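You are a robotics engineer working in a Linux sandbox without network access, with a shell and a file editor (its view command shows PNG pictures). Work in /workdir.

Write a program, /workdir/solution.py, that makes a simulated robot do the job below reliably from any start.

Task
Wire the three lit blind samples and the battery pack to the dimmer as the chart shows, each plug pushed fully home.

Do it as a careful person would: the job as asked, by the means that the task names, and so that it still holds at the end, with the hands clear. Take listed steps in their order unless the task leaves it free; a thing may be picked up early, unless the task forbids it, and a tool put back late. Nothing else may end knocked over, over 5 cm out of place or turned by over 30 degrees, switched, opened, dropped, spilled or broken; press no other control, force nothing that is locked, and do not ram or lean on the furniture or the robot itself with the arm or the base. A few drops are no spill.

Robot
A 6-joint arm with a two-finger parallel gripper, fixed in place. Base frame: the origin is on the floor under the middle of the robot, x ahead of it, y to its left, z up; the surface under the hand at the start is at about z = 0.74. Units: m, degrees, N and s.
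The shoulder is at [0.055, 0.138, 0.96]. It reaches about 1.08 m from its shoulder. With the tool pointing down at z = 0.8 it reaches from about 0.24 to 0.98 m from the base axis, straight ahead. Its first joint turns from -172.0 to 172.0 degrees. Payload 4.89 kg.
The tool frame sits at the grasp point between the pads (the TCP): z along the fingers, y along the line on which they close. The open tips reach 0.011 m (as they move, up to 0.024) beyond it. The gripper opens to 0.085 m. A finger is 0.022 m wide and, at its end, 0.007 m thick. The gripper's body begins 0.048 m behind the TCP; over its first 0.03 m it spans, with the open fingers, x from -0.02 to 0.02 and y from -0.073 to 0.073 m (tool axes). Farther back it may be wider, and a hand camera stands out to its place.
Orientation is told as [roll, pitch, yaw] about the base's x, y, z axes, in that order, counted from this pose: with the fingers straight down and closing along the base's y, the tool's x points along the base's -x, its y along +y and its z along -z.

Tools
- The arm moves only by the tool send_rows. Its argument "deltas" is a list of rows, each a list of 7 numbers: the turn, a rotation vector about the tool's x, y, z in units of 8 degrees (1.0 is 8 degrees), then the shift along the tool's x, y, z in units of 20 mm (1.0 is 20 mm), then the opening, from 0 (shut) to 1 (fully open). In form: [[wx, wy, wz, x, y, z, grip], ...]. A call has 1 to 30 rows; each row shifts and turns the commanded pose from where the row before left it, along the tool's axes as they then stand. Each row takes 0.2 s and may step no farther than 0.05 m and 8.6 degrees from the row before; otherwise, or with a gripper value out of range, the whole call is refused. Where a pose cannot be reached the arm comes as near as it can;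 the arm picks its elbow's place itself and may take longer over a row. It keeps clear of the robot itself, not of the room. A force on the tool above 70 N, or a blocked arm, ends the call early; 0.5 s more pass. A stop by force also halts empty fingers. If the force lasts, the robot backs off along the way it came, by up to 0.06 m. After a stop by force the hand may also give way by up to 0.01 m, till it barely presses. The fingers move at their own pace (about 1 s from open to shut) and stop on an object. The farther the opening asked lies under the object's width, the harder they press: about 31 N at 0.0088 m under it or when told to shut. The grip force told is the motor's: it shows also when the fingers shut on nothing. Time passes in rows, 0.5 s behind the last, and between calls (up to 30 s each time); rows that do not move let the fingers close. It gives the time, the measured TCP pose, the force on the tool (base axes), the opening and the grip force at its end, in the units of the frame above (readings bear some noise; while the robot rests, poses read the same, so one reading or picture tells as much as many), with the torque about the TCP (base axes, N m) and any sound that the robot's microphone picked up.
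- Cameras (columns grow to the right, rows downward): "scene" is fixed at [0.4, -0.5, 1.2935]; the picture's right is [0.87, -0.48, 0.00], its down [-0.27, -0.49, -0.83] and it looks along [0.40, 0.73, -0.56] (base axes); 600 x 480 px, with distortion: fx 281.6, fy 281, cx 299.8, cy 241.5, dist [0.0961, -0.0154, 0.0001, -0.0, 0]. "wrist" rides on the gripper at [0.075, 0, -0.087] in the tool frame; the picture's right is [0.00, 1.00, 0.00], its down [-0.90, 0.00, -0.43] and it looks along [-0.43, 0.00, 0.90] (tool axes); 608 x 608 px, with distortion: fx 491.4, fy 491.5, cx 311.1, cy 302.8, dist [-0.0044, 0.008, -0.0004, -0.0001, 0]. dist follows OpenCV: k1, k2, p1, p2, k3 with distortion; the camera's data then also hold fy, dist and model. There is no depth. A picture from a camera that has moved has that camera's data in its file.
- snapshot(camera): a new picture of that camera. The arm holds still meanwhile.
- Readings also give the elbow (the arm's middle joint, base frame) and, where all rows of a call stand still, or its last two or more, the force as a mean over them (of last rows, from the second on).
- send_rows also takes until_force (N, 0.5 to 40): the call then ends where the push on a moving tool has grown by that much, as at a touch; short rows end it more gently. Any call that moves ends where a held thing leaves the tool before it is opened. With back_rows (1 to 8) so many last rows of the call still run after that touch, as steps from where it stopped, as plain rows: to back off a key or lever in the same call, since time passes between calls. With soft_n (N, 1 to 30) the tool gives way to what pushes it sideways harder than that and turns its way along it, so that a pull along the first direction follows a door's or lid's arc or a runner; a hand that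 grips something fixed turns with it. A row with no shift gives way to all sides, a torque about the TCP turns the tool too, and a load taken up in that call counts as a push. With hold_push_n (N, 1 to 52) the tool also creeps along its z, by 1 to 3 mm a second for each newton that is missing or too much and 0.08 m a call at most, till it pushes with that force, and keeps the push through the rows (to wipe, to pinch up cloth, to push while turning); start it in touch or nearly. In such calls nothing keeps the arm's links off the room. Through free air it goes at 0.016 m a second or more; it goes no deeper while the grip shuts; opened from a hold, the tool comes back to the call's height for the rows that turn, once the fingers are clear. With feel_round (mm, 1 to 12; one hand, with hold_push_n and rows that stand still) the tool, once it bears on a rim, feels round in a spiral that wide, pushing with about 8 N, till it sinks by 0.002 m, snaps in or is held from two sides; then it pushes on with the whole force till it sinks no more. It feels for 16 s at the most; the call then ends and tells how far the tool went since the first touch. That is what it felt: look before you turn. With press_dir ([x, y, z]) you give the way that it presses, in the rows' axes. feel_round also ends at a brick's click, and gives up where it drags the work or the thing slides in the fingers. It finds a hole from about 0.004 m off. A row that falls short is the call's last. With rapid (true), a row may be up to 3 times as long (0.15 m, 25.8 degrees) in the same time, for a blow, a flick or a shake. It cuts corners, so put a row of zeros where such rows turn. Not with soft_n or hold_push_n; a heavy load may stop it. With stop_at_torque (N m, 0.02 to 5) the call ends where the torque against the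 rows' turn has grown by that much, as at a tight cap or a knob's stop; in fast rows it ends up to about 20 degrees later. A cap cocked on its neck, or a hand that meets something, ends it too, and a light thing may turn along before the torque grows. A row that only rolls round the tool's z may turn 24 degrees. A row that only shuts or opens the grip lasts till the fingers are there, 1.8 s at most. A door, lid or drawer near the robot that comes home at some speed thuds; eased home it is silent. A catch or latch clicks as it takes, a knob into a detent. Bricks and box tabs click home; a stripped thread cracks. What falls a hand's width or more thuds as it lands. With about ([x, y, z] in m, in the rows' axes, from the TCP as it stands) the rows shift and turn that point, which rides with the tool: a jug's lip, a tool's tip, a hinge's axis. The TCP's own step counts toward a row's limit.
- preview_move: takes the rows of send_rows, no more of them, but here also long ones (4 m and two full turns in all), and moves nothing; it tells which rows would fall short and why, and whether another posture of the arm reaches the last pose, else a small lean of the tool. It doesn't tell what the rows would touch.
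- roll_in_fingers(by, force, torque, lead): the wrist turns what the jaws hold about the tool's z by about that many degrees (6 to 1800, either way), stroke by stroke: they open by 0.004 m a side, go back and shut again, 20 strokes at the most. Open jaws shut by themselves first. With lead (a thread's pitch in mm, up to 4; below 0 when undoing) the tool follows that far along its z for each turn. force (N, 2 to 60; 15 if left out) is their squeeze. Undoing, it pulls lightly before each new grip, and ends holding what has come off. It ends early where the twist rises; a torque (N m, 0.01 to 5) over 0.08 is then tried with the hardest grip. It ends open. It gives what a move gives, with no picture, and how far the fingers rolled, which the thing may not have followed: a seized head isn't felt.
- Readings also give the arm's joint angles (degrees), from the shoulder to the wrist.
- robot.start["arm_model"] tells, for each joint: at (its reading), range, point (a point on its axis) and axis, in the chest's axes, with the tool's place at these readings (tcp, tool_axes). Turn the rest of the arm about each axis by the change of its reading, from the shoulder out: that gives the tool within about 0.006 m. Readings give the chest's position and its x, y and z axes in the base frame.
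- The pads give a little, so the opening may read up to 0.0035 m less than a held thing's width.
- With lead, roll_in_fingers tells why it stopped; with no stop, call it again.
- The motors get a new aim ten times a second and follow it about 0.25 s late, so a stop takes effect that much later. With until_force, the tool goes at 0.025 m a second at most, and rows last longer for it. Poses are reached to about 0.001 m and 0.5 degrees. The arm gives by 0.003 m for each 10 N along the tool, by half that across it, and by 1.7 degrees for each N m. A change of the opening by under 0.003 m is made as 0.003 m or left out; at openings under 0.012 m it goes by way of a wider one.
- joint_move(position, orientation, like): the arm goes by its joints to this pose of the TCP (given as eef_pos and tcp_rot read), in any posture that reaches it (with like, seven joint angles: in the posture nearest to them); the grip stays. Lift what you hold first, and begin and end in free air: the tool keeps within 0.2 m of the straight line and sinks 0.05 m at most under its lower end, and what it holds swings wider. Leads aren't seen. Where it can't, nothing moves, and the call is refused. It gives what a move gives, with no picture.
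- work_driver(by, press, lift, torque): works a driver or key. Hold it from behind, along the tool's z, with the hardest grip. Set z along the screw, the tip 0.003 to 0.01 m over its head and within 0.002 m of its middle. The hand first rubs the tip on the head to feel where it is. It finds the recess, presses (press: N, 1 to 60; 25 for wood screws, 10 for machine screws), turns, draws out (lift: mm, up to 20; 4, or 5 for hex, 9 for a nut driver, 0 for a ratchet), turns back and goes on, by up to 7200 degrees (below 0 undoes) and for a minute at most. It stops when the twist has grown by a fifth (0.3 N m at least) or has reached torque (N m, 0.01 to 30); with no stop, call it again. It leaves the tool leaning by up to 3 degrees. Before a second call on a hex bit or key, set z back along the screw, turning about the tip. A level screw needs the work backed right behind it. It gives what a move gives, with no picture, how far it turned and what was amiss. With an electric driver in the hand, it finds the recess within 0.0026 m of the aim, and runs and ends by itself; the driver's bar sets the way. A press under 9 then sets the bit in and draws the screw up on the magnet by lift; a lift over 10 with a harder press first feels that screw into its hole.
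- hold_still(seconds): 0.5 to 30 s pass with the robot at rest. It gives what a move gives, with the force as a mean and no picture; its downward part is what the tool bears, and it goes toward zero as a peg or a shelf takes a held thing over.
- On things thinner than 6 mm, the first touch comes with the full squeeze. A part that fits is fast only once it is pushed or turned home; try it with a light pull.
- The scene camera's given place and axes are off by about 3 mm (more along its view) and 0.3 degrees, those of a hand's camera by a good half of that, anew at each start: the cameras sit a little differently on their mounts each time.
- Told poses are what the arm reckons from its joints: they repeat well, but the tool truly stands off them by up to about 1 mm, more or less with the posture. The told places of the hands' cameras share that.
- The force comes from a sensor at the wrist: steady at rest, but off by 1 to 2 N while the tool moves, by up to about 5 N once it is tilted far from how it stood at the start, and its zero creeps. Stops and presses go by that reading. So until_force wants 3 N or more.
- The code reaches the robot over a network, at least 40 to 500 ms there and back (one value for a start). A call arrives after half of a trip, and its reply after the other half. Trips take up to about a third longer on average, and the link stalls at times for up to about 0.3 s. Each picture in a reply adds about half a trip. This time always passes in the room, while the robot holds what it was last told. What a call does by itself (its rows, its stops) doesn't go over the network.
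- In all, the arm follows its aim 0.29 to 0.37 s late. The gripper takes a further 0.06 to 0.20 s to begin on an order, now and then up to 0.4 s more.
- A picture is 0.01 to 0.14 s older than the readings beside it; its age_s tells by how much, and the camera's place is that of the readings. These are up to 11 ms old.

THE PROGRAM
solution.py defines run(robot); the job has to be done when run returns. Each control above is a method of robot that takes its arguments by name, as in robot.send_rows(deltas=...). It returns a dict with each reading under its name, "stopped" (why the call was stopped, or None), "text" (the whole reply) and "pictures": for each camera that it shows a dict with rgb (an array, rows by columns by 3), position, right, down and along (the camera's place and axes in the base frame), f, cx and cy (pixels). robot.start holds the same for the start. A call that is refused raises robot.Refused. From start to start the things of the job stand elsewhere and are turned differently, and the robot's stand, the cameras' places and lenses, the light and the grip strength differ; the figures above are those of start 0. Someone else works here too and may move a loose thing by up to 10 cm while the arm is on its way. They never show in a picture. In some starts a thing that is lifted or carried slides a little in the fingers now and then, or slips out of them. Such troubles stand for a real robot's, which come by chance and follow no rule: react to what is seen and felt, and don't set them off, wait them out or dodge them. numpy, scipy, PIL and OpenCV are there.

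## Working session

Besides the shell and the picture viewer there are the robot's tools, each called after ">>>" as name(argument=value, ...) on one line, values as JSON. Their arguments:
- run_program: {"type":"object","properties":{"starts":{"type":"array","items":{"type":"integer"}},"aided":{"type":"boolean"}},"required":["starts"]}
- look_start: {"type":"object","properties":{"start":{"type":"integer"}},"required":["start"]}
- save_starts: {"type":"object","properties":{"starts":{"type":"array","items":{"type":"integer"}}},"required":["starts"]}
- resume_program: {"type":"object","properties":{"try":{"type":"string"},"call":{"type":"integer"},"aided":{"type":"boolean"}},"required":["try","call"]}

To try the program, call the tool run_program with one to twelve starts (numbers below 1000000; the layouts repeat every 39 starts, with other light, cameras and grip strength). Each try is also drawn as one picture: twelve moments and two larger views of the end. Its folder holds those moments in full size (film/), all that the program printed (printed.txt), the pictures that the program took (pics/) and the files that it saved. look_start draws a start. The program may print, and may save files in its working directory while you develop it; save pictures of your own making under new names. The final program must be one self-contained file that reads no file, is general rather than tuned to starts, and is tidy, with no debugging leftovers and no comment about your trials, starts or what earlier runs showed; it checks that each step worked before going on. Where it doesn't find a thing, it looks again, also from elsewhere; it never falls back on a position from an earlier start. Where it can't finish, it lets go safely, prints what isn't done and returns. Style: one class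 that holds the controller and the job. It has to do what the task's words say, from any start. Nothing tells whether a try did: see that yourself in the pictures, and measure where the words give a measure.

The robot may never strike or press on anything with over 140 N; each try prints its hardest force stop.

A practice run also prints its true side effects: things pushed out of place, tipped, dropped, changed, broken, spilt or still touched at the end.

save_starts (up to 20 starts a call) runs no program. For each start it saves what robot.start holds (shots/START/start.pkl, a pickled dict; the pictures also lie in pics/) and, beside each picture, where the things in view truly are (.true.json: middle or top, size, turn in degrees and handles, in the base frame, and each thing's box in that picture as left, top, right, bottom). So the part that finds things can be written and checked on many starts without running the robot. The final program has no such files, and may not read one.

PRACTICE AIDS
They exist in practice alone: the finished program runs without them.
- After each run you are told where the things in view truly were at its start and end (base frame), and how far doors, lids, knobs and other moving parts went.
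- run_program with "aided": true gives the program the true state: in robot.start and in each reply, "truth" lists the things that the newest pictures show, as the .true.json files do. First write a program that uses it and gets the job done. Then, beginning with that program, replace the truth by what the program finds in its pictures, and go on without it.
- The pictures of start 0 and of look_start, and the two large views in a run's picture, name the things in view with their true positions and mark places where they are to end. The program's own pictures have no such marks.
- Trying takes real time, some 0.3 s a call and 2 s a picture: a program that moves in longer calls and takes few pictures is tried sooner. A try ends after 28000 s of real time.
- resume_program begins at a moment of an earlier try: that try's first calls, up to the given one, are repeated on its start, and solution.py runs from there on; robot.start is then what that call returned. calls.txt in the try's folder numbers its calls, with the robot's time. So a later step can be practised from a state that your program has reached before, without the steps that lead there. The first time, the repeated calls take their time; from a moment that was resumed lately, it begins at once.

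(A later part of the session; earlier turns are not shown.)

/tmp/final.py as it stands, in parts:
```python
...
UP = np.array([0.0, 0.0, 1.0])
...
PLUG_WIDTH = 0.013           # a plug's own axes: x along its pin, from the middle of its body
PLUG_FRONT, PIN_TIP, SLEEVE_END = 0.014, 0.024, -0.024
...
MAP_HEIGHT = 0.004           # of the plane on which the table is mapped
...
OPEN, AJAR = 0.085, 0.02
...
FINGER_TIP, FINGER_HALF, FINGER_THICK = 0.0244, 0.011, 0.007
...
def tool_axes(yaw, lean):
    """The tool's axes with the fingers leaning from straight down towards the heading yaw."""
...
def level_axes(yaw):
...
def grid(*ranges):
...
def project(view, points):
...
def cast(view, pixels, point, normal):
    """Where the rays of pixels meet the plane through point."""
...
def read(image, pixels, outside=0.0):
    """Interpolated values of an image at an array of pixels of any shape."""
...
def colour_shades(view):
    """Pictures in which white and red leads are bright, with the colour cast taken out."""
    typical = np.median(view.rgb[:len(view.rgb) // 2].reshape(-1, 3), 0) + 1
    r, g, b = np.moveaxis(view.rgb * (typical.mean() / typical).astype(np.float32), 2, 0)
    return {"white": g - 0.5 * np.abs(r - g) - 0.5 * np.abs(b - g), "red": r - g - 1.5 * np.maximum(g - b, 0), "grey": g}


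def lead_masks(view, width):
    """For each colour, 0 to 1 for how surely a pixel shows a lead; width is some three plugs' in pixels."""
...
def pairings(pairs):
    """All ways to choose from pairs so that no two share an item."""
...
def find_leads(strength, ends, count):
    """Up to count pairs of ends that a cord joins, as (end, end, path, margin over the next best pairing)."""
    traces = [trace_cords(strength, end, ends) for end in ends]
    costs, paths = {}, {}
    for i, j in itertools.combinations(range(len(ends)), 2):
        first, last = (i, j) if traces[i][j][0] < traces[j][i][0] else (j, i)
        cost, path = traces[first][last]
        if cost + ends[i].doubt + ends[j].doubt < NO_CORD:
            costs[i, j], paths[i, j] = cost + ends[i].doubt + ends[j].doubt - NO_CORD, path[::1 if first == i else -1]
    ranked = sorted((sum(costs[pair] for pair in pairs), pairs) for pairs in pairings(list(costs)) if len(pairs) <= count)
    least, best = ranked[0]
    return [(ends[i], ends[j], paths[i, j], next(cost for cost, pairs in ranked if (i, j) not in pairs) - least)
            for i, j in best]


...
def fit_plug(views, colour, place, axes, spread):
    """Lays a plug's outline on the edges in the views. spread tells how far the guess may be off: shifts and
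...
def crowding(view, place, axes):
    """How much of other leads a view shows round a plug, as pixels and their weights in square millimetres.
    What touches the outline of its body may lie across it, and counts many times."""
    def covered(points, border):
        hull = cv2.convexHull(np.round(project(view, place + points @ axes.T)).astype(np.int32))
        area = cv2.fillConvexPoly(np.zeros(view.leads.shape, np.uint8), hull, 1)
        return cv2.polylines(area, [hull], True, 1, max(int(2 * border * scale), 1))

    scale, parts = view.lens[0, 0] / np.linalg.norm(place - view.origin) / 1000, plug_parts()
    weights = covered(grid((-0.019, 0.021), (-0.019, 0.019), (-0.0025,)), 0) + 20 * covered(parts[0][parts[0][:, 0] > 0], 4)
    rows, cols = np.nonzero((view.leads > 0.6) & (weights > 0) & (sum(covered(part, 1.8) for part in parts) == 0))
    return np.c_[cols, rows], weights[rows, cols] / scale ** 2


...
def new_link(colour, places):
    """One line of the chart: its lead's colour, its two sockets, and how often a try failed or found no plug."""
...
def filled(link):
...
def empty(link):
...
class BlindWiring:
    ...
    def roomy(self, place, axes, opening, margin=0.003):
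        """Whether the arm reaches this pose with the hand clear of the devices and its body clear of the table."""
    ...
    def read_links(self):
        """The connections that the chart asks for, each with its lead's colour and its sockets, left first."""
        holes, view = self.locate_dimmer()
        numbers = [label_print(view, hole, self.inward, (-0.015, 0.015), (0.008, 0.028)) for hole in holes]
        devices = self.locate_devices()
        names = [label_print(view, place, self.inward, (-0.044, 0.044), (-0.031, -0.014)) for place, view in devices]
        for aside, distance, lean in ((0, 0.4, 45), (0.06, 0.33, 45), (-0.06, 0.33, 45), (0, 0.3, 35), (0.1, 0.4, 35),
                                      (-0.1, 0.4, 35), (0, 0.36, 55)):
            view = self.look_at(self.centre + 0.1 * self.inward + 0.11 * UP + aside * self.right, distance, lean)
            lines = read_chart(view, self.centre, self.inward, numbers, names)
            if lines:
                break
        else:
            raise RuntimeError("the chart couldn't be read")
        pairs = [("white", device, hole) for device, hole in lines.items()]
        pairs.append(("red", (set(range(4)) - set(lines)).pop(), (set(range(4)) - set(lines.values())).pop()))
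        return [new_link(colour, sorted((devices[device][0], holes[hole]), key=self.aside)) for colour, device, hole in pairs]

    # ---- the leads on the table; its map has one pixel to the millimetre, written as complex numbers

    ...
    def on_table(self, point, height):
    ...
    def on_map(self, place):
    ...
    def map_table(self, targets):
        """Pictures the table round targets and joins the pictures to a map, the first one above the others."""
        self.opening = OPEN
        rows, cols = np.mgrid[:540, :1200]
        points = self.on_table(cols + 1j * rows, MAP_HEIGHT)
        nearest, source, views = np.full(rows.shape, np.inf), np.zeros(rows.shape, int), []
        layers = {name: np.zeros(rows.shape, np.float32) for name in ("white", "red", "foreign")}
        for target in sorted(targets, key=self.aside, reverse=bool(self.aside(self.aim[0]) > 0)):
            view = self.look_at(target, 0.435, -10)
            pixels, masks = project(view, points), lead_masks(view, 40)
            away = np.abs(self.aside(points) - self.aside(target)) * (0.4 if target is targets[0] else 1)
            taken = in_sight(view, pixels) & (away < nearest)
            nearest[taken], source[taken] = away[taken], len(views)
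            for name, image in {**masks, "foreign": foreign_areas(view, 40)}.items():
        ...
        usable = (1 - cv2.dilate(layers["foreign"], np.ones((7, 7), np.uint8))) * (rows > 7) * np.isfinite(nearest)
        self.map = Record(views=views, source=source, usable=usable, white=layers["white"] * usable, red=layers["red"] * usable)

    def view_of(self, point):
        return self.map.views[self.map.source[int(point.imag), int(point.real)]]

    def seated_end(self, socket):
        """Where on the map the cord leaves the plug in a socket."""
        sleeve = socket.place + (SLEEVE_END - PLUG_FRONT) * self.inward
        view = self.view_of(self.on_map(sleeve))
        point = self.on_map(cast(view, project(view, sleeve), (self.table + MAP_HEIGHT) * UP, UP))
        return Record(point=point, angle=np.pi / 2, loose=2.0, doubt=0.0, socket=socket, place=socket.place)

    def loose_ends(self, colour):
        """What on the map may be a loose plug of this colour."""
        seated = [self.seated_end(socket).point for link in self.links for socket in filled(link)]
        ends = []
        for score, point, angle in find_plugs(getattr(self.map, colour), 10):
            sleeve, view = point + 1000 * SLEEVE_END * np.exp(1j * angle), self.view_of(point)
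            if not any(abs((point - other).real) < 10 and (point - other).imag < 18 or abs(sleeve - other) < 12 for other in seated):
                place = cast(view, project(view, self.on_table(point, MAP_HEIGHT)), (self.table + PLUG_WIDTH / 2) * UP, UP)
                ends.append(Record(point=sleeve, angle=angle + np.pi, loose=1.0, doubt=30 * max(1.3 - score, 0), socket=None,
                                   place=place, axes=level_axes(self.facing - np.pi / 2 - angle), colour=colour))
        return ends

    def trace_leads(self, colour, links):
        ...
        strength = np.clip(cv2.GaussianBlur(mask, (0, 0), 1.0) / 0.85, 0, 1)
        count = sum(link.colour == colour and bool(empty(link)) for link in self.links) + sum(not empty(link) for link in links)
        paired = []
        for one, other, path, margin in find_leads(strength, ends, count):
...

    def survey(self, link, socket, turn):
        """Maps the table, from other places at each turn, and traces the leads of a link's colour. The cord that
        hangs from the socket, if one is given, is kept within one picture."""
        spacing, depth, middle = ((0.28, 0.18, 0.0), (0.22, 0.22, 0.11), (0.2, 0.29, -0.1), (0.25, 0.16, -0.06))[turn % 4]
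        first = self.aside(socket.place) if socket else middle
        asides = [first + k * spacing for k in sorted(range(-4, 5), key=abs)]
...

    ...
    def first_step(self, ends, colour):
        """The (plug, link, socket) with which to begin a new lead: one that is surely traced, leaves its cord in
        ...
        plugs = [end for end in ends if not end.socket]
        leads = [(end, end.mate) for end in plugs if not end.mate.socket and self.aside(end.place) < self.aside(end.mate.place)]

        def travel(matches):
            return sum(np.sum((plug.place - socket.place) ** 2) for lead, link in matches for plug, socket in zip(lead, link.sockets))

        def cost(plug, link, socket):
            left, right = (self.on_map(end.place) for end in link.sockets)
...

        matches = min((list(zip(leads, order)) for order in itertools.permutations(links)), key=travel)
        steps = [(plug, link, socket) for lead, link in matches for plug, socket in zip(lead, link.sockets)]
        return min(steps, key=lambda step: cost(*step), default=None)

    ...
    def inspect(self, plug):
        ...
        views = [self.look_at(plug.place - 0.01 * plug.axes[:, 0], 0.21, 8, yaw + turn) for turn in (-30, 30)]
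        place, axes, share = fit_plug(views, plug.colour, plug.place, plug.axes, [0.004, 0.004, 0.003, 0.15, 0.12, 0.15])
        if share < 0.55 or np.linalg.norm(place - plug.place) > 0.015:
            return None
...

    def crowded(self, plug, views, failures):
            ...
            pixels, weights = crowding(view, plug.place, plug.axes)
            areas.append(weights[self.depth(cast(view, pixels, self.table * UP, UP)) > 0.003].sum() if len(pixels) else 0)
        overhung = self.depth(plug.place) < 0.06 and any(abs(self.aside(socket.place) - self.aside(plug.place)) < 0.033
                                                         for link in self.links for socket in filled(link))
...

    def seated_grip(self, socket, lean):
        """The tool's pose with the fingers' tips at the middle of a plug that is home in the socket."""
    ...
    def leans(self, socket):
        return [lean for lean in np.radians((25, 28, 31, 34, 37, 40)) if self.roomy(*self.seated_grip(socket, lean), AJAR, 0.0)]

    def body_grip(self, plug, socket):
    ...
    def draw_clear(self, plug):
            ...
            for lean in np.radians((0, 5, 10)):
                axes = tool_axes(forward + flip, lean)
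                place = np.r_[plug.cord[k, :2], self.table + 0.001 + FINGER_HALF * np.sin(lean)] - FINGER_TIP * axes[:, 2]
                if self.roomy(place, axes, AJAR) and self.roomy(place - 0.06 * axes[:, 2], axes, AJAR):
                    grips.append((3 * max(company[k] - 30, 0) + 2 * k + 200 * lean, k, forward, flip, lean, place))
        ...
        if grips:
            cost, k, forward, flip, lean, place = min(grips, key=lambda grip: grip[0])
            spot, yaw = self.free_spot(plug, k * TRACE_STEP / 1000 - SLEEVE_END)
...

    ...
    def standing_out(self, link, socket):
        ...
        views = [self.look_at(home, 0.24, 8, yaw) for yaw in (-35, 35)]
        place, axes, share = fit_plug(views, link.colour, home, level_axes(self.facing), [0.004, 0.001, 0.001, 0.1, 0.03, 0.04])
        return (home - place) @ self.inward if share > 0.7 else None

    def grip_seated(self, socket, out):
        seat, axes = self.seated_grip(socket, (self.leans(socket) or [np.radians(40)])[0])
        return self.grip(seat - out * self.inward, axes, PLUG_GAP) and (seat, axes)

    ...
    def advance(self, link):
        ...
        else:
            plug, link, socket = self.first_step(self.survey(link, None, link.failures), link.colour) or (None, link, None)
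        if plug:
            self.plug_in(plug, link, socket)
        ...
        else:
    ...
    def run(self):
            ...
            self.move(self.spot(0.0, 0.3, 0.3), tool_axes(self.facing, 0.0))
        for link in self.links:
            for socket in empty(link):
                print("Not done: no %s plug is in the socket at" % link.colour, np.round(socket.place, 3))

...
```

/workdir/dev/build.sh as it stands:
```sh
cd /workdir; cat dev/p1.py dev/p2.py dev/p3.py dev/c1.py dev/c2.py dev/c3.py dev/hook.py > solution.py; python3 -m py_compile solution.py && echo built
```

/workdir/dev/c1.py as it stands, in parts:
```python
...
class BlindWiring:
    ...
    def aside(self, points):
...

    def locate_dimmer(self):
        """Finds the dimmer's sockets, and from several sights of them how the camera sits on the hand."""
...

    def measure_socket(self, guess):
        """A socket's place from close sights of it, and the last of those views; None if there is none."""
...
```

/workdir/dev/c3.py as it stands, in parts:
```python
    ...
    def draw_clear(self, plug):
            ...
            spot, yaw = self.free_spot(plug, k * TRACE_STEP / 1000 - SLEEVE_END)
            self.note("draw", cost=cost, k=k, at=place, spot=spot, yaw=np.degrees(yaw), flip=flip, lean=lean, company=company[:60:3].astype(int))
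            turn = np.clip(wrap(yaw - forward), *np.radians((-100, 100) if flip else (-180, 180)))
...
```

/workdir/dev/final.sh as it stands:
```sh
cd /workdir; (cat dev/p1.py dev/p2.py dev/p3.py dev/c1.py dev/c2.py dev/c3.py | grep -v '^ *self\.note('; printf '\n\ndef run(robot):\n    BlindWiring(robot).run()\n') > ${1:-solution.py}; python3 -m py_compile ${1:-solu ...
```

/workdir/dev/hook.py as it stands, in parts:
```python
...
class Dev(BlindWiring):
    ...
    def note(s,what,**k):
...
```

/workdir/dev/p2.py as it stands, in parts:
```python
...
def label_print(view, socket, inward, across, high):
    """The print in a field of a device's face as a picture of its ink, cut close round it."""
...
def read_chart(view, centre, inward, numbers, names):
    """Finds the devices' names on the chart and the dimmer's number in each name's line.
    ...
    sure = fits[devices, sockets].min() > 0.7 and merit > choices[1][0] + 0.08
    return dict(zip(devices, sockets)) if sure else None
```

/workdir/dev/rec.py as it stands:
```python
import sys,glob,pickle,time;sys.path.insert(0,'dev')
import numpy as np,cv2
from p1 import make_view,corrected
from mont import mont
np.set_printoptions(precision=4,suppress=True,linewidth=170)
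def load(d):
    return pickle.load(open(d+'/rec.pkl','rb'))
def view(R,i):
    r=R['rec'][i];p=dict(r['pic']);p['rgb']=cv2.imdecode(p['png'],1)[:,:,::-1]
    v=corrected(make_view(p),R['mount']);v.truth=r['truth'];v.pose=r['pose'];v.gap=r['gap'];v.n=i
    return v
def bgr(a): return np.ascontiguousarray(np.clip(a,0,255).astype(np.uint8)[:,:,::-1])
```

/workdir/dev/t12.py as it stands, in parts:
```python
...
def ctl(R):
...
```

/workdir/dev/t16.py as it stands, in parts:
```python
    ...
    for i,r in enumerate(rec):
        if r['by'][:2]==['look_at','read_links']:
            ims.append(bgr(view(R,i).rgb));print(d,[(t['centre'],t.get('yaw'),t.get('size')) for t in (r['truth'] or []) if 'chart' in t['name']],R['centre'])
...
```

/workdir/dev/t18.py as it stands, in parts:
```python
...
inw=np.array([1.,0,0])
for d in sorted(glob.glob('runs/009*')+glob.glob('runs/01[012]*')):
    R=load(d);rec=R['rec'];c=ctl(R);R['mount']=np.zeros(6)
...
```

```bash
cd /workdir && cat > dev/t19.py <<'E'
from t12 import *
src=open('dev/p2.py').read().replace("    return dict(zip(devices, sockets)) if sure else None","    return dict(zip(devices, sockets))=={1:2,2:1,3:3},fits[devices, sockets].min(0).round(2),round(float(merit-choices[1][0]),2)")
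exec(src,S.__dict__)
for d in sorted(glob.glob('runs/01[012]*')):
    R=load(d);c=ctl(R);rec=R['rec']
    di=max(i for i,r in enumerate(rec) if r['by'][0]=='locate_dimmer');ci=[i for i,r in enumerate(rec) if r['by'][:2]==['look_at','read_links']]
    socks=[s.place for l in R['links'] for s in l['sockets']];holes=sorted([p for p in socks if abs(c.aside(p))<.1],key=c.aside);devs=sorted([p for p in socks if abs(c.aside(p))>.1],key=c.aside)
    numbers=[S.label_print(view(R,di),h,c.inward,(-0.015,0.015),(0.008,0.028)) for h in holes]
    ms=[i for i,r in enumerate(rec) if 'measure_socket' in r['by']]
    names=[]
    for p in devs:
        i=max(i for i in ms if abs(rec[i]['pose'][0][1]-p[1])<.06);names.append(S.label_print(view(R,i),p,c.inward,(-0.044,0.044),(-0.031,-0.014)))
    ch=[t for t in rec[ci[0]]['truth'] if 'chart' in t['name']]
    print(d[14:],ch and round(float(c.aside(np.array(ch[0]['centre']))),2),*S.read_chart(view(R,ci[0]),c.centre,c.inward,numbers,names),end=' | ')
E
python3 dev/t19.py
```

```text
10 -0.12 True [0.88 0.96] 0.27 | 12 -0.03 True [0.91 0.97] 0.26 | 14 -0.08 True [0.89 0.94] 0.32 | 4 0.01 True [0.85 0.96] 0.21 | 5 0.1 True [0.82 0.95] 0.26 | 6 0.08 True [0.86 0.96] 0.26 | 8 -0.02 True [0.84 0.97] 0.22 | 9 -0.06 True [0.89 0.95] 0.31 | 10046 -0.04 True [0.88 0.97] 0.27 | 130 -0.06 True [0.85 0.97] 0.28 | 1307 -0.01 True [0.86 0.95] 0.22 | 1971 0.0 True [0.88 0.96] 0.27 | 273144 -0.04 True [0.85 0.98] 0.25 | 289 0.05 True [0.9  0.96] 0.26 | 356 0.11 True [0.85 0.97] 0.28 | 39025 -0.09 True [0.85 0.95] 0.23 | 3922 0.07 True [0.86 0.96] 0.24 | 446 -0.08 True [0.84 0.96] 0.23 | 78065 0.06 True [0.84 0.97] 0.23 | 798 -0.05 True [0.83 0.96] 0.18 | 28 0.1 True [0.88 0.96] 0.31 | 29 -0.11 True [0.84 0.95] 0.23 | 31 -0.11 True [0.86 0.96] 0.26 | 32 0.08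 True [0.82 0.94] 0.16 | 33 0.05 True [0.84 0.95] 0.19 | 34 0.04 True [0.84 0.96] 0.24 | 35 -0.07 True [0.87 0.96] 0.27 | 36 -0.04 True [0.84 0.96] 0.24 | 
```

```bash
cd /workdir && python3 - <<'E'
def edit(f,*pairs):
    s=open(f).read()
    for a,b in pairs:
        assert s.count(a)==1,(f,a,s.count(a))
        s=s.replace(a,b)
    open(f,'w').write(s)
edit('dev/p3.py',
('''    return {"white": g - 0.5 * np.abs(r - g) - 0.5 * np.abs(b - g), "red": r - g - 1.5 * np.maximum(g - b, 0), "grey": g}
''','''    return {"white": g - 0.5 * np.abs(r - g) - 0.5 * np.abs(b - g),
            "red": r - g - 1.5 * np.maximum(g - b, 0),
            "grey": g}
'''),
('''    ranked = sorted((sum(costs[pair] for pair in pairs), pairs) for pairs in pairings(list(costs)) if len(pairs) <= count)
''','''    ranked = sorted((sum(costs[pair] for pair in pairs), pairs)
                    for pairs in pairings(list(costs)) if len(pairs) <= count)
'''),
('''    weights = covered(grid((-0.019, 0.021), (-0.019, 0.019), (-0.0025,)), 0) + 20 * covered(parts[0][parts[0][:, 0] > 0], 4)
''','''    under_fingers, front = grid((-0.019, 0.021), (-0.019, 0.019), (-0.0025,)), parts[0][parts[0][:, 0] > 0]
    weights = covered(under_fingers, 0) + 20 * covered(front, 4)
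'''))
edit('dev/c2.py',
('''        return [new_link(colour, sorted((devices[device][0], holes[hole]), key=self.aside)) for colour, device, hole in pairs]
''','''        return [new_link(colour, sorted((devices[device][0], holes[hole]), key=self.aside))
                for colour, device, hole in pairs]
'''),
('''        self.map = Record(views=views, source=source, usable=usable, white=layers["white"] * usable, red=layers["red"] * usable)

    def view_of(self, point):
        return self.map.views[self.map.source[int(point.imag), int(point.real)]]
''','''        self.map = Record(views=views, source=source, usable=usable,
                          white=layers["white"] * usable, red=layers["red"] * usable)

    def at_height(self, place, height):
        """Where the ray through a place, in the picture that the map shows there, is at a height over the table."""
        point = self.on_map(place)
        view = self.map.views[self.map.source[int(point.imag), int(point.real)]]
        return cast(view, project(view, place), (self.table + height) * UP, UP)
'''),
('''        sleeve = socket.place + (SLEEVE_END - PLUG_FRONT) * self.inward
        view = self.view_of(self.on_map(sleeve))
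        point = self.on_map(cast(view, project(view, sleeve), (self.table + MAP_HEIGHT) * UP, UP))
''','''        point = self.on_map(self.at_height(socket.place + (SLEEVE_END - PLUG_FRONT) * self.inward, MAP_HEIGHT))
'''),
('''        seated = [self.seated_end(socket).point for link in self.links for socket in filled(link)]
''','''        seated = np.array([self.seated_end(socket).point for link in self.links for socket in filled(link)], complex)
'''),
('''            sleeve, view = point + 1000 * SLEEVE_END * np.exp(1j * angle), self.view_of(point)
            if not any(abs((point - other).real) < 10 and (point - other).imag < 18 or abs(sleeve - other) < 12 for other in seated):
                place = cast(view, project(view, self.on_table(point, MAP_HEIGHT)), (self.table + PLUG_WIDTH / 2) * UP, UP)
                ends.append(Record(point=sleeve, angle=angle + np.pi, loose=1.0, doubt=30 * max(1.3 - score, 0), socket=None,
                                   place=place, axes=level_axes(self.facing - np.pi / 2 - angle), colour=colour))
''','''            sleeve, apart = point + 1000 * SLEEVE_END * np.exp(1j * angle), point - seated
            if not ((np.abs(apart.real) < 10) & (apart.imag < 18) | (np.abs(sleeve - seated) < 12)).any():
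                ends.append(Record(point=sleeve, angle=angle + np.pi, loose=1.0, doubt=30 * max(1.3 - score, 0),
                                   place=self.at_height(self.on_table(point, MAP_HEIGHT), PLUG_WIDTH / 2),
                                   axes=level_axes(self.facing - np.pi / 2 - angle), colour=colour, socket=None))
'''),
('''        count = sum(link.colour == colour and bool(empty(link)) for link in self.links) + sum(not empty(link) for link in links)
''','''        count = sum(link.colour == colour for link in self.links if empty(link))
        count += sum(not empty(link) for link in links)
'''),
('''        spacing, depth, middle = ((0.28, 0.18, 0.0), (0.22, 0.22, 0.11), (0.2, 0.29, -0.1), (0.25, 0.16, -0.06))[turn % 4]
''','''        plans = ((0.28, 0.18, 0.0), (0.22, 0.22, 0.11), (0.2, 0.29, -0.1), (0.25, 0.16, -0.06))
        spacing, depth, middle = plans[turn % len(plans)]
'''),
('''        leads = [(end, end.mate) for end in plugs if not end.mate.socket and self.aside(end.place) < self.aside(end.mate.place)]
''','''        leads = [(end, end.mate) for end in plugs
                 if not end.mate.socket and self.aside(end.place) < self.aside(end.mate.place)]

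        def steps(matches):
            return [(plug, link, socket) for lead, link in matches for plug, socket in zip(lead, link.sockets)]
'''),
('''            return sum(np.sum((plug.place - socket.place) ** 2) for lead, link in matches for plug, socket in zip(lead, link.sockets))
''','''            return sum(np.sum((plug.place - socket.place) ** 2) for plug, _, socket in steps(matches))
'''),
('''        steps = [(plug, link, socket) for lead, link in matches for plug, socket in zip(lead, link.sockets)]
        return min(steps, key''','''        return min(steps(matches), key'''))
edit('dev/c3.py',
('''        place, axes, share = fit_plug(views, plug.colour, plug.place, plug.axes, [0.004, 0.004, 0.003, 0.15, 0.12, 0.15])
''','''        spread = [0.004, 0.004, 0.003, 0.15, 0.12, 0.15]
        place, axes, share = fit_plug(views, plug.colour, plug.place, plug.axes, spread)
'''),
('''            areas.append(weights[self.depth(cast(view, pixels, self.table * UP, UP)) > 0.003].sum() if len(pixels) else 0)
''','''            if len(pixels):
                weights = weights[self.depth(cast(view, pixels, self.table * UP, UP)) > 0.003]
            areas.append(weights.sum())
'''),
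('''        return [lean for lean in np.radians((25, 28, 31, 34, 37, 40)) if self.roomy(*self.seated_grip(socket, lean), AJAR, 0.0)]
''','''        """The leans of the hand at which it has reach and room at a socket."""
        return [lean for lean in np.radians(range(25, 41, 3)) if self.roomy(*self.seated_grip(socket, lean), AJAR, 0.0)]
'''),
('''                axes = tool_axes(forward + flip, lean)
                place = np.r_[plug.cord[k, :2], self.table + 0.001 + FINGER_HALF * np.sin(lean)] - FINGER_TIP * axes[:, 2]
''','''                axes, lowest = tool_axes(forward + flip, lean), self.table + 0.001 + FINGER_HALF * np.sin(lean)
                place = np.r_[plug.cord[k, :2], lowest] - FINGER_TIP * axes[:, 2]
'''),
("            cost, k, forward, flip, lean, place = min(","            _, k, forward, flip, lean, place = min("),
('self.note("draw", cost=cost, ','self.note("draw", cost=_, '),
('''        place, axes, share = fit_plug(views, link.colour, home, level_axes(self.facing), [0.004, 0.001, 0.001, 0.1, 0.03, 0.04])
        self.note("seated", place=place, axes=axes,''','''        spread = [0.004, 0.001, 0.001, 0.1, 0.03, 0.04]
        place, _, share = fit_plug(views, link.colour, home, level_axes(self.facing), spread)
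        self.note("seated", place=place, axes=_,'''),
('''            plug, link, socket = self.first_step(self.survey(link, None, link.failures), link.colour) or (None, link, None)
''','''            ends = self.survey(link, None, link.failures)
            plug, link, socket = self.first_step(ends, link.colour) or (None, link, None)
'''),
('''    def grip_seated(self, socket, out):
''','''    def grip_seated(self, socket, out):
        """Grips the plug in a socket. Returns the tool's pose for having it home, or False if there is none."""
'''),
('''        for link in self.links:
            for socket in empty(link):
''','''        for link in self.links:
            for socket in empty(link):
'''))
E
sh dev/final.sh /tmp/final.py; awk 'length>120{print FILENAME":"FNR": "$0}' /tmp/final.py; sh dev/build.sh
```

```text
final built
built
```

>>> run_program(starts=[77,40,80,124,167,214,258,303,349,390], aided=false)

```text
start 77: the program ran to its end; ended at 693 s after 362 calls; force stops 0; side effects: none; picture: runs/013_start77/film.png
truly, at the start (base frame, m): red lead middle [0.601, 0.435, 0.743]; red plug middle [0.747, 0.436, 0.746], turned -121.0 degrees; red plug middle [0.67, 0.307, 0.746], turned -121.0 degrees; white lead middle [0.666, 0.209, 0.743]; white plug middle [0.793, 0.285, 0.746], turned -90.0 degrees; white plug middle [0.788, 0.135, 0.746], turned -88.0 degrees; white lead middle [0.639, 0.049, 0.744]; white plug middle [0.706, 0.179, 0.747], turned -59.0 degrees; white plug middle [0.784, 0.05, 0.747], turned -57.0 degrees; white lead middle [0.653, -0.024, 0.744]; white plug middle [0.797, 0.0, 0.746], turned -111.0 degrees; white plug middle [0.741, -0.14, 0.746], turned -112.0 degrees
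truly, at the end (base frame, m): red lead middle [0.731, 0.42, 0.756]; red plug middle [0.835, 0.57, 0.775], turned -90.0 degrees; red plug middle [0.835, 0.27, 0.775], turned -90.0 degrees; white lead middle [0.722, 0.294, 0.752]; white plug middle [0.835, 0.42, 0.774], turned -89.0 degrees; white plug middle [0.835, 0.176, 0.775], turned -91.0 degrees; white lead middle [0.721, 0.1, 0.754]; white plug middle [0.835, 0.222, 0.775], turned -90.0 degrees; white plug middle [0.835, -0.02, 0.775], turned -90.0 degrees; white lead middle [0.731, -0.02, 0.756]; white plug middle [0.835, 0.13, 0.775], turned -90.0 degrees; white plug middle [0.835, -0.17, 0.775], turned -90.0 degrees
filled [[1, 1], [1, 1], [1, 1], [1, 1]] fail [0, 0, 1, 1] pics 102 clock 692.6 real 1091

start 40: the program ran to its end; ended at 610 s after 395 calls; force stops 0; side effects: none; picture: runs/013_start40/film.png
truly, at the start (base frame, m): red lead middle [0.49, 0.481, 0.743]; red plug middle [0.634, 0.499, 0.746], turned -114.0 degrees; red plug middle [0.574, 0.362, 0.746], turned -114.0 degrees; white lead middle [0.539, 0.237, 0.743]; white plug middle [0.66, 0.317, 0.746], turned -88.0 degrees; white plug middle [0.666, 0.167, 0.746], turned -88.0 degrees; white lead middle [0.527, 0.04, 0.743]; white plug middle [0.647, 0.123, 0.746], turned -86.0 degrees; white plug middle [0.657, -0.027, 0.746], turned -86.0 degrees; white lead middle [0.484, -0.153, 0.743]; white plug middle [0.592, -0.055, 0.746], turned -79.0 degrees; white plug middle [0.621, -0.203, 0.746], turned -79.0 degrees
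truly, at the end (base frame, m): red lead middle [0.631, 0.37, 0.756]; red plug middle [0.735, 0.22, 0.775], turned -90.0 degrees; white lead middle [0.621, 0.247, 0.754]; white plug middle [0.735, 0.37, 0.775], turned -90.0 degrees; white plug middle [0.735, 0.126, 0.775], turned -90.0 degrees; white lead middle [0.62, 0.05, 0.756]; white plug middle [0.735, 0.172, 0.775], turned -90.0 degrees; white plug middle [0.735, -0.07, 0.775], turned -90.0 degrees; white lead middle [0.631, -0.073, 0.784]; white plug middle [0.735, 0.08, 0.775], turned -90.0 degrees; white plug middle [0.735, -0.22, 0.775], turned -90.0 degrees
filled [[1, 1], [1, 1], [1, 1], [1, 1]] fail [0, 1, 0, 0] pics 102 clock 610.4 real 925

start 80: the program ran to its end; ended at 736 s after 379 calls; force stops 0; side effects: none; picture: runs/013_start80/film.png
truly, at the start (base frame, m): red lead middle [0.546, 0.329, 0.743]; red plug middle [0.688, 0.363, 0.746], turned -108.0 degrees; red plug middle [0.642, 0.22, 0.746], turned -108.0 degrees; white lead middle [0.58, 0.061, 0.743]; white plug middle [0.674, 0.172, 0.746], turned -71.0 degrees; white plug middle [0.722, 0.03, 0.746], turned -71.0 degrees; white lead middle [0.632, -0.048, 0.744]; white plug middle [0.698, 0.082, 0.746], turned -58.0 degrees; white plug middle [0.777, -0.046, 0.746], turned -58.0 degrees; white lead middle [0.516, -0.156, 0.743]; white plug middle [0.594, -0.033, 0.747], turned -63.0 degrees; white plug middle [0.661, -0.167, 0.746], turned -63.0 degrees
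truly, at the end (base frame, m): red lead middle [0.681, 0.319, 0.755]; red plug middle [0.785, 0.17, 0.775], turned -90.0 degrees; white lead middle [0.67, 0.191, 0.755]; white plug middle [0.785, 0.076, 0.775], turned -91.0 degrees; white lead middle [0.67, 0.001, 0.755]; white plug middle [0.785, 0.122, 0.775], turned -90.0 degrees; white plug middle [0.785, -0.12, 0.775], turned -90.0 degrees; white lead middle [0.682, -0.118, 0.756]; white plug middle [0.785, 0.03, 0.775], turned -90.0 degrees; white plug middle [0.785, -0.27, 0.775], turned -90.0 degrees
filled [[1, 1], [1, 1], [1, 1], [1, 1]] fail [0, 0, 2, 0] pics 105 clock 735.3 real 1216

start 124: the program ran to its end; ended at 596 s after 342 calls; force stops 0; side effects: none; picture: runs/013_start124/film.png
truly, at the start (base frame, m): red lead middle [0.623, 0.437, 0.743]; red plug middle [0.763, 0.477, 0.746], turned -105.0 degrees; red plug middle [0.724, 0.332, 0.746], turned -105.0 degrees; white lead middle [0.701, 0.338, 0.744]; white plug middle [0.833, 0.397, 0.746], turned -97.0 degrees; white plug middle [0.816, 0.248, 0.746], turned -97.0 degrees; white lead middle [0.689, 0.133, 0.743]; white plug middle [0.789, 0.028, 0.746], turned -105.0 degrees; white lead middle [0.717, -0.106, 0.743]; white plug middle [0.844, -0.036, 0.746], turned -92.0 degrees; white plug middle [0.839, -0.186, 0.746], turned -92.0 degrees
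truly, at the end (base frame, m): red lead middle [0.781, 0.42, 0.757]; red plug middle [0.885, 0.57, 0.775], turned -90.0 degrees; red plug middle [0.885, 0.27, 0.775], turned -90.0 degrees; white lead middle [0.77, 0.298, 0.755]; white plug middle [0.885, 0.42, 0.775], turned -90.0 degrees; white plug middle [0.885, 0.176, 0.775], turned -91.0 degrees; white lead middle [0.77, 0.1, 0.755]; white plug middle [0.885, 0.222, 0.775], turned -90.0 degrees; white lead middle [0.781, -0.023, 0.784]; white plug middle [0.885, 0.13, 0.775], turned -90.0 degrees; white plug middle [0.885, -0.17, 0.775], turned -91.0 degrees
filled [[1, 1], [1, 1], [1, 1], [1, 1]] fail [0, 0, 0, 1] pics 96 clock 595.4 real 936

start 167: the program ran to its end; ended at 630 s after 359 calls; force stops 0; side effects: none; picture: runs/013_start167/film.png
truly, at the start (base frame, m): red lead middle [0.643, 0.32, 0.743]; red plug middle [0.746, 0.423, 0.746], turned -76.0 degrees; red plug middle [0.782, 0.277, 0.746], turned -76.0 degrees; white lead middle [0.719, 0.152, 0.744]; white plug middle [0.855, 0.206, 0.746], turned -101.0 degrees; white plug middle [0.828, 0.058, 0.746], turned -101.0 degrees; white lead middle [0.696, 0.069, 0.743]; white plug middle [0.845, 0.11, 0.746], turned -105.0 degrees; white plug middle [0.787, -0.032, 0.746], turned -98.0 degrees; white lead middle [0.604, -0.054, 0.744]; white plug middle [0.738, 0.0, 0.746], turned -101.0 degrees; white plug middle [0.715, -0.149, 0.746], turned -99.0 degrees
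truly, at the end (base frame, m): red lead middle [0.782, 0.369, 0.755]; red plug middle [0.885, 0.52, 0.775], turned -90.0 degrees; red plug middle [0.885, 0.22, 0.775], turned -90.0 degrees; white lead middle [0.771, 0.249, 0.755]; white plug middle [0.885, 0.37, 0.775], turned -90.0 degrees; white plug middle [0.885, 0.126, 0.775], turned -90.0 degrees; white lead middle [0.771, 0.053, 0.755]; white plug middle [0.885, 0.172, 0.775], turned -90.0 degrees; white plug middle [0.885, -0.07, 0.775], turned -90.0 degrees; white lead middle [0.781, -0.07, 0.756]; white plug middle [0.885, 0.08, 0.775], turned -90.0 degrees
filled [[1, 1], [1, 1], [1, 1], [1, 1]] fail [0, 1, 0, 0] pics 104 clock 630.3 real 1019

start 214: the program ran to its end; ended at 563 s after 317 calls; force stops 0; side effects: none; picture: runs/013_start214/film.png
truly, at the start (base frame, m): red lead middle [0.645, 0.401, 0.743]; red plug middle [0.79, 0.401, 0.746], turned -121.0 degrees; red plug middle [0.712, 0.273, 0.746], turned -121.0 degrees; white lead middle [0.716, 0.087, 0.744]; white plug middle [0.86, 0.112, 0.746], turned -111.0 degrees; white plug middle [0.804, -0.028, 0.747], turned -109.0 degrees; white lead middle [0.717, -0.079, 0.743]; white plug middle [0.827, 0.017, 0.746], turned -80.0 degrees; white plug middle [0.853, -0.131, 0.746], turned -80.0 degrees; white lead middle [0.695, -0.292, 0.743]; white plug middle [0.8, -0.191, 0.746], turned -77.0 degrees; white plug middle [0.833, -0.338, 0.746], turned -77.0 degrees
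truly, at the end (base frame, m): red lead middle [0.781, 0.27, 0.757]; red plug middle [0.885, 0.12, 0.775], turned -90.0 degrees; white lead middle [0.771, 0.146, 0.755]; white plug middle [0.885, 0.27, 0.775], turned -90.0 degrees; white plug middle [0.885, 0.026, 0.775], turned -90.0 degrees; white lead middle [0.771, -0.049, 0.754]; white plug middle [0.885, 0.072, 0.775], turned -90.0 degrees; white plug middle [0.885, -0.17, 0.775], turned -90.0 degrees; white lead middle [0.781, -0.17, 0.756]; white plug middle [0.885, -0.02, 0.775], turned -90.0 degrees; white plug middle [0.885, -0.32, 0.775], turned -90.0 degrees
filled [[1, 1], [1, 1], [1, 1], [1, 1]] fail [0, 0, 0, 0] pics 90 clock 563.3 real 873

start 258: the program ran to its end; ended at 722 s after 358 calls; force stops 0; side effects: none; picture: runs/013_start258/film.png
truly, at the start (base frame, m): red lead middle [0.595, 0.583, 0.743]; red plug middle [0.734, 0.625, 0.746], turned -104.0 degrees; red plug middle [0.698, 0.48, 0.746], turned -104.0 degrees; white lead middle [0.564, 0.34, 0.743]; white plug middle [0.688, 0.417, 0.746], turned -89.0 degrees; white plug middle [0.689, 0.267, 0.746], turned -89.0 degrees; white lead middle [0.566, 0.147, 0.743]; white plug middle [0.681, 0.236, 0.746], turned -83.0 degrees; white plug middle [0.698, 0.087, 0.746], turned -83.0 degrees; white lead middle [0.579, -0.094, 0.743]; white plug middle [0.676, 0.015, 0.746], turned -73.0 degrees; white plug middle [0.72, -0.128, 0.746], turned -73.0 degrees
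truly, at the end (base frame, m): red lead middle [0.681, 0.47, 0.758]; red plug middle [0.785, 0.62, 0.775], turned -90.0 degrees; red plug middle [0.784, 0.32, 0.776], turned -90.0 degrees; white lead middle [0.671, 0.346, 0.754]; white plug middle [0.785, 0.469, 0.775], turned -89.0 degrees; white plug middle [0.785, 0.226, 0.775], turned -90.0 degrees; white lead middle [0.67, 0.152, 0.756]; white plug middle [0.785, 0.272, 0.775], turned -90.0 degrees; white plug middle [0.785, 0.03, 0.775], turned -90.0 degrees; white lead middle [0.681, 0.026, 0.784]; white plug middle [0.785, 0.18, 0.775], turned -90.0 degrees; white plug middle [0.785, -0.12, 0.775], turned -90.0 degrees
filled [[1, 1], [1, 1], [1, 1], [1, 1]] fail [0, 1, 0, 0] pics 100 clock 721.4 real 1042

start 303: the program ran to its end; ended at 684 s after 348 calls; force stops 0; side effects: none; picture: runs/013_start303/film.png
truly, at the start (base frame, m): red lead middle [0.462, 0.337, 0.743]; red plug middle [0.604, 0.37, 0.746], turned -108.0 degrees; red plug middle [0.557, 0.227, 0.747], turned -108.0 degrees; white lead middle [0.567, 0.194, 0.743]; white plug middle [0.698, 0.256, 0.746], turned -96.0 degrees; white plug middle [0.683, 0.107, 0.746], turned -96.0 degrees; white lead middle [0.538, 0.059, 0.744]; white plug middle [0.631, 0.17, 0.746], turned -73.0 degrees; white plug middle [0.68, 0.028, 0.746], turned -71.0 degrees; white lead middle [0.477, -0.118, 0.743]; white plug middle [0.622, -0.117, 0.746], turned -121.0 degrees; white plug middle [0.546, -0.246, 0.746], turned -121.0 degrees
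truly, at the end (base frame, m): red lead middle [0.631, 0.318, 0.756]; red plug middle [0.735, 0.47, 0.775], turned -90.0 degrees; red plug middle [0.735, 0.17, 0.775], turned -90.0 degrees; white lead middle [0.621, 0.2, 0.754]; white plug middle [0.735, 0.32, 0.775], turned -90.0 degrees; white plug middle [0.735, 0.076, 0.775], turned -90.0 degrees; white lead middle [0.62, 0.002, 0.756]; white plug middle [0.735, 0.122, 0.775], turned -90.0 degrees; white plug middle [0.735, -0.12, 0.775], turned -90.0 degrees; white lead middle [0.631, -0.121, 0.755]; white plug middle [0.735, 0.03, 0.775], turned -90.0 degrees; white plug middle [0.734, -0.27, 0.774], turned -91.0 degrees
filled [[1, 1], [1, 1], [1, 1], [1, 1]] fail [0, 1, 0, 0] pics 96 clock 683.3 real 1048

start 349: the program ran to its end; ended at 551 s after 320 calls; force stops 0; side effects: none; picture: runs/013_start349/film.png
truly, at the start (base frame, m): red lead middle [0.69, 0.315, 0.743]; red plug middle [0.799, 0.218, 0.746], turned -101.0 degrees; white lead middle [0.648, 0.049, 0.744]; white plug middle [0.792, 0.029, 0.746], turned -67.0 degrees; white lead middle [0.706, -0.021, 0.743]; white plug middle [0.818, 0.072, 0.746], turned -82.0 degrees; white plug middle [0.84, -0.077, 0.746], turned -82.0 degrees; white lead middle [0.623, -0.228, 0.743]; white plug middle [0.729, -0.127, 0.746], turned -78.0 degrees; white plug middle [0.761, -0.274, 0.746], turned -78.0 degrees
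truly, at the end (base frame, m): red lead middle [0.781, 0.319, 0.755]; red plug middle [0.885, 0.17, 0.775], turned -90.0 degrees; white lead middle [0.77, 0.199, 0.756]; white plug middle [0.885, 0.076, 0.775], turned -90.0 degrees; white lead middle [0.771, -0.001, 0.754]; white plug middle [0.885, 0.122, 0.775], turned -90.0 degrees; white plug middle [0.885, -0.12, 0.775], turned -90.0 degrees; white lead middle [0.781, -0.12, 0.756]; white plug middle [0.885, 0.03, 0.775], turned -90.0 degrees; white plug middle [0.885, -0.27, 0.775], turned -90.0 degrees
filled [[1, 1], [1, 1], [1, 1], [1, 1]] fail [0, 0, 0, 0] pics 90 clock 550.7 real 889

start 390: the program ran to its end; ended at 668 s after 344 calls; force stops 0; side effects: none; picture: runs/013_start390/film.png
truly, at the start (base frame, m): red lead middle [0.556, 0.536, 0.743]; red plug middle [0.662, 0.436, 0.746], turned -102.0 degrees; white lead middle [0.573, 0.318, 0.743]; white plug middle [0.708, 0.372, 0.746], turned -100.0 degrees; white plug middle [0.683, 0.22, 0.746], turned -98.0 degrees; white lead middle [0.571, 0.169, 0.744]; white plug middle [0.681, 0.266, 0.746], turned -85.0 degrees; white plug middle [0.705, 0.109, 0.746], turned -80.0 degrees; white lead middle [0.512, -0.127, 0.743]; white plug middle [0.611, -0.02, 0.746], turned -74.0 degrees; white plug middle [0.653, -0.164, 0.746], turned -74.0 degrees; teal catalogue middle [0.674, -0.355, 0.749], turned -87.0 degrees
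truly, at the end (base frame, m): red lead middle [0.631, 0.42, 0.757]; red plug middle [0.735, 0.27, 0.775], turned -90.0 degrees; white lead middle [0.621, 0.297, 0.754]; white plug middle [0.735, 0.42, 0.775], turned -90.0 degrees; white plug middle [0.735, 0.176, 0.775], turned -90.0 degrees; white lead middle [0.62, 0.102, 0.756]; white plug middle [0.735, 0.222, 0.775], turned -90.0 degrees; white plug middle [0.735, -0.02, 0.775], turned -90.0 degrees; white lead middle [0.632, -0.021, 0.755]; white plug middle [0.735, 0.13, 0.775], turned -90.0 degrees; white plug middle [0.735, -0.17, 0.775], turned -90.0 degrees
filled [[1, 1], [1, 1], [1, 1], [1, 1]] fail [0, 1, 0, 0] pics 96 clock 667.4 real 1013
```

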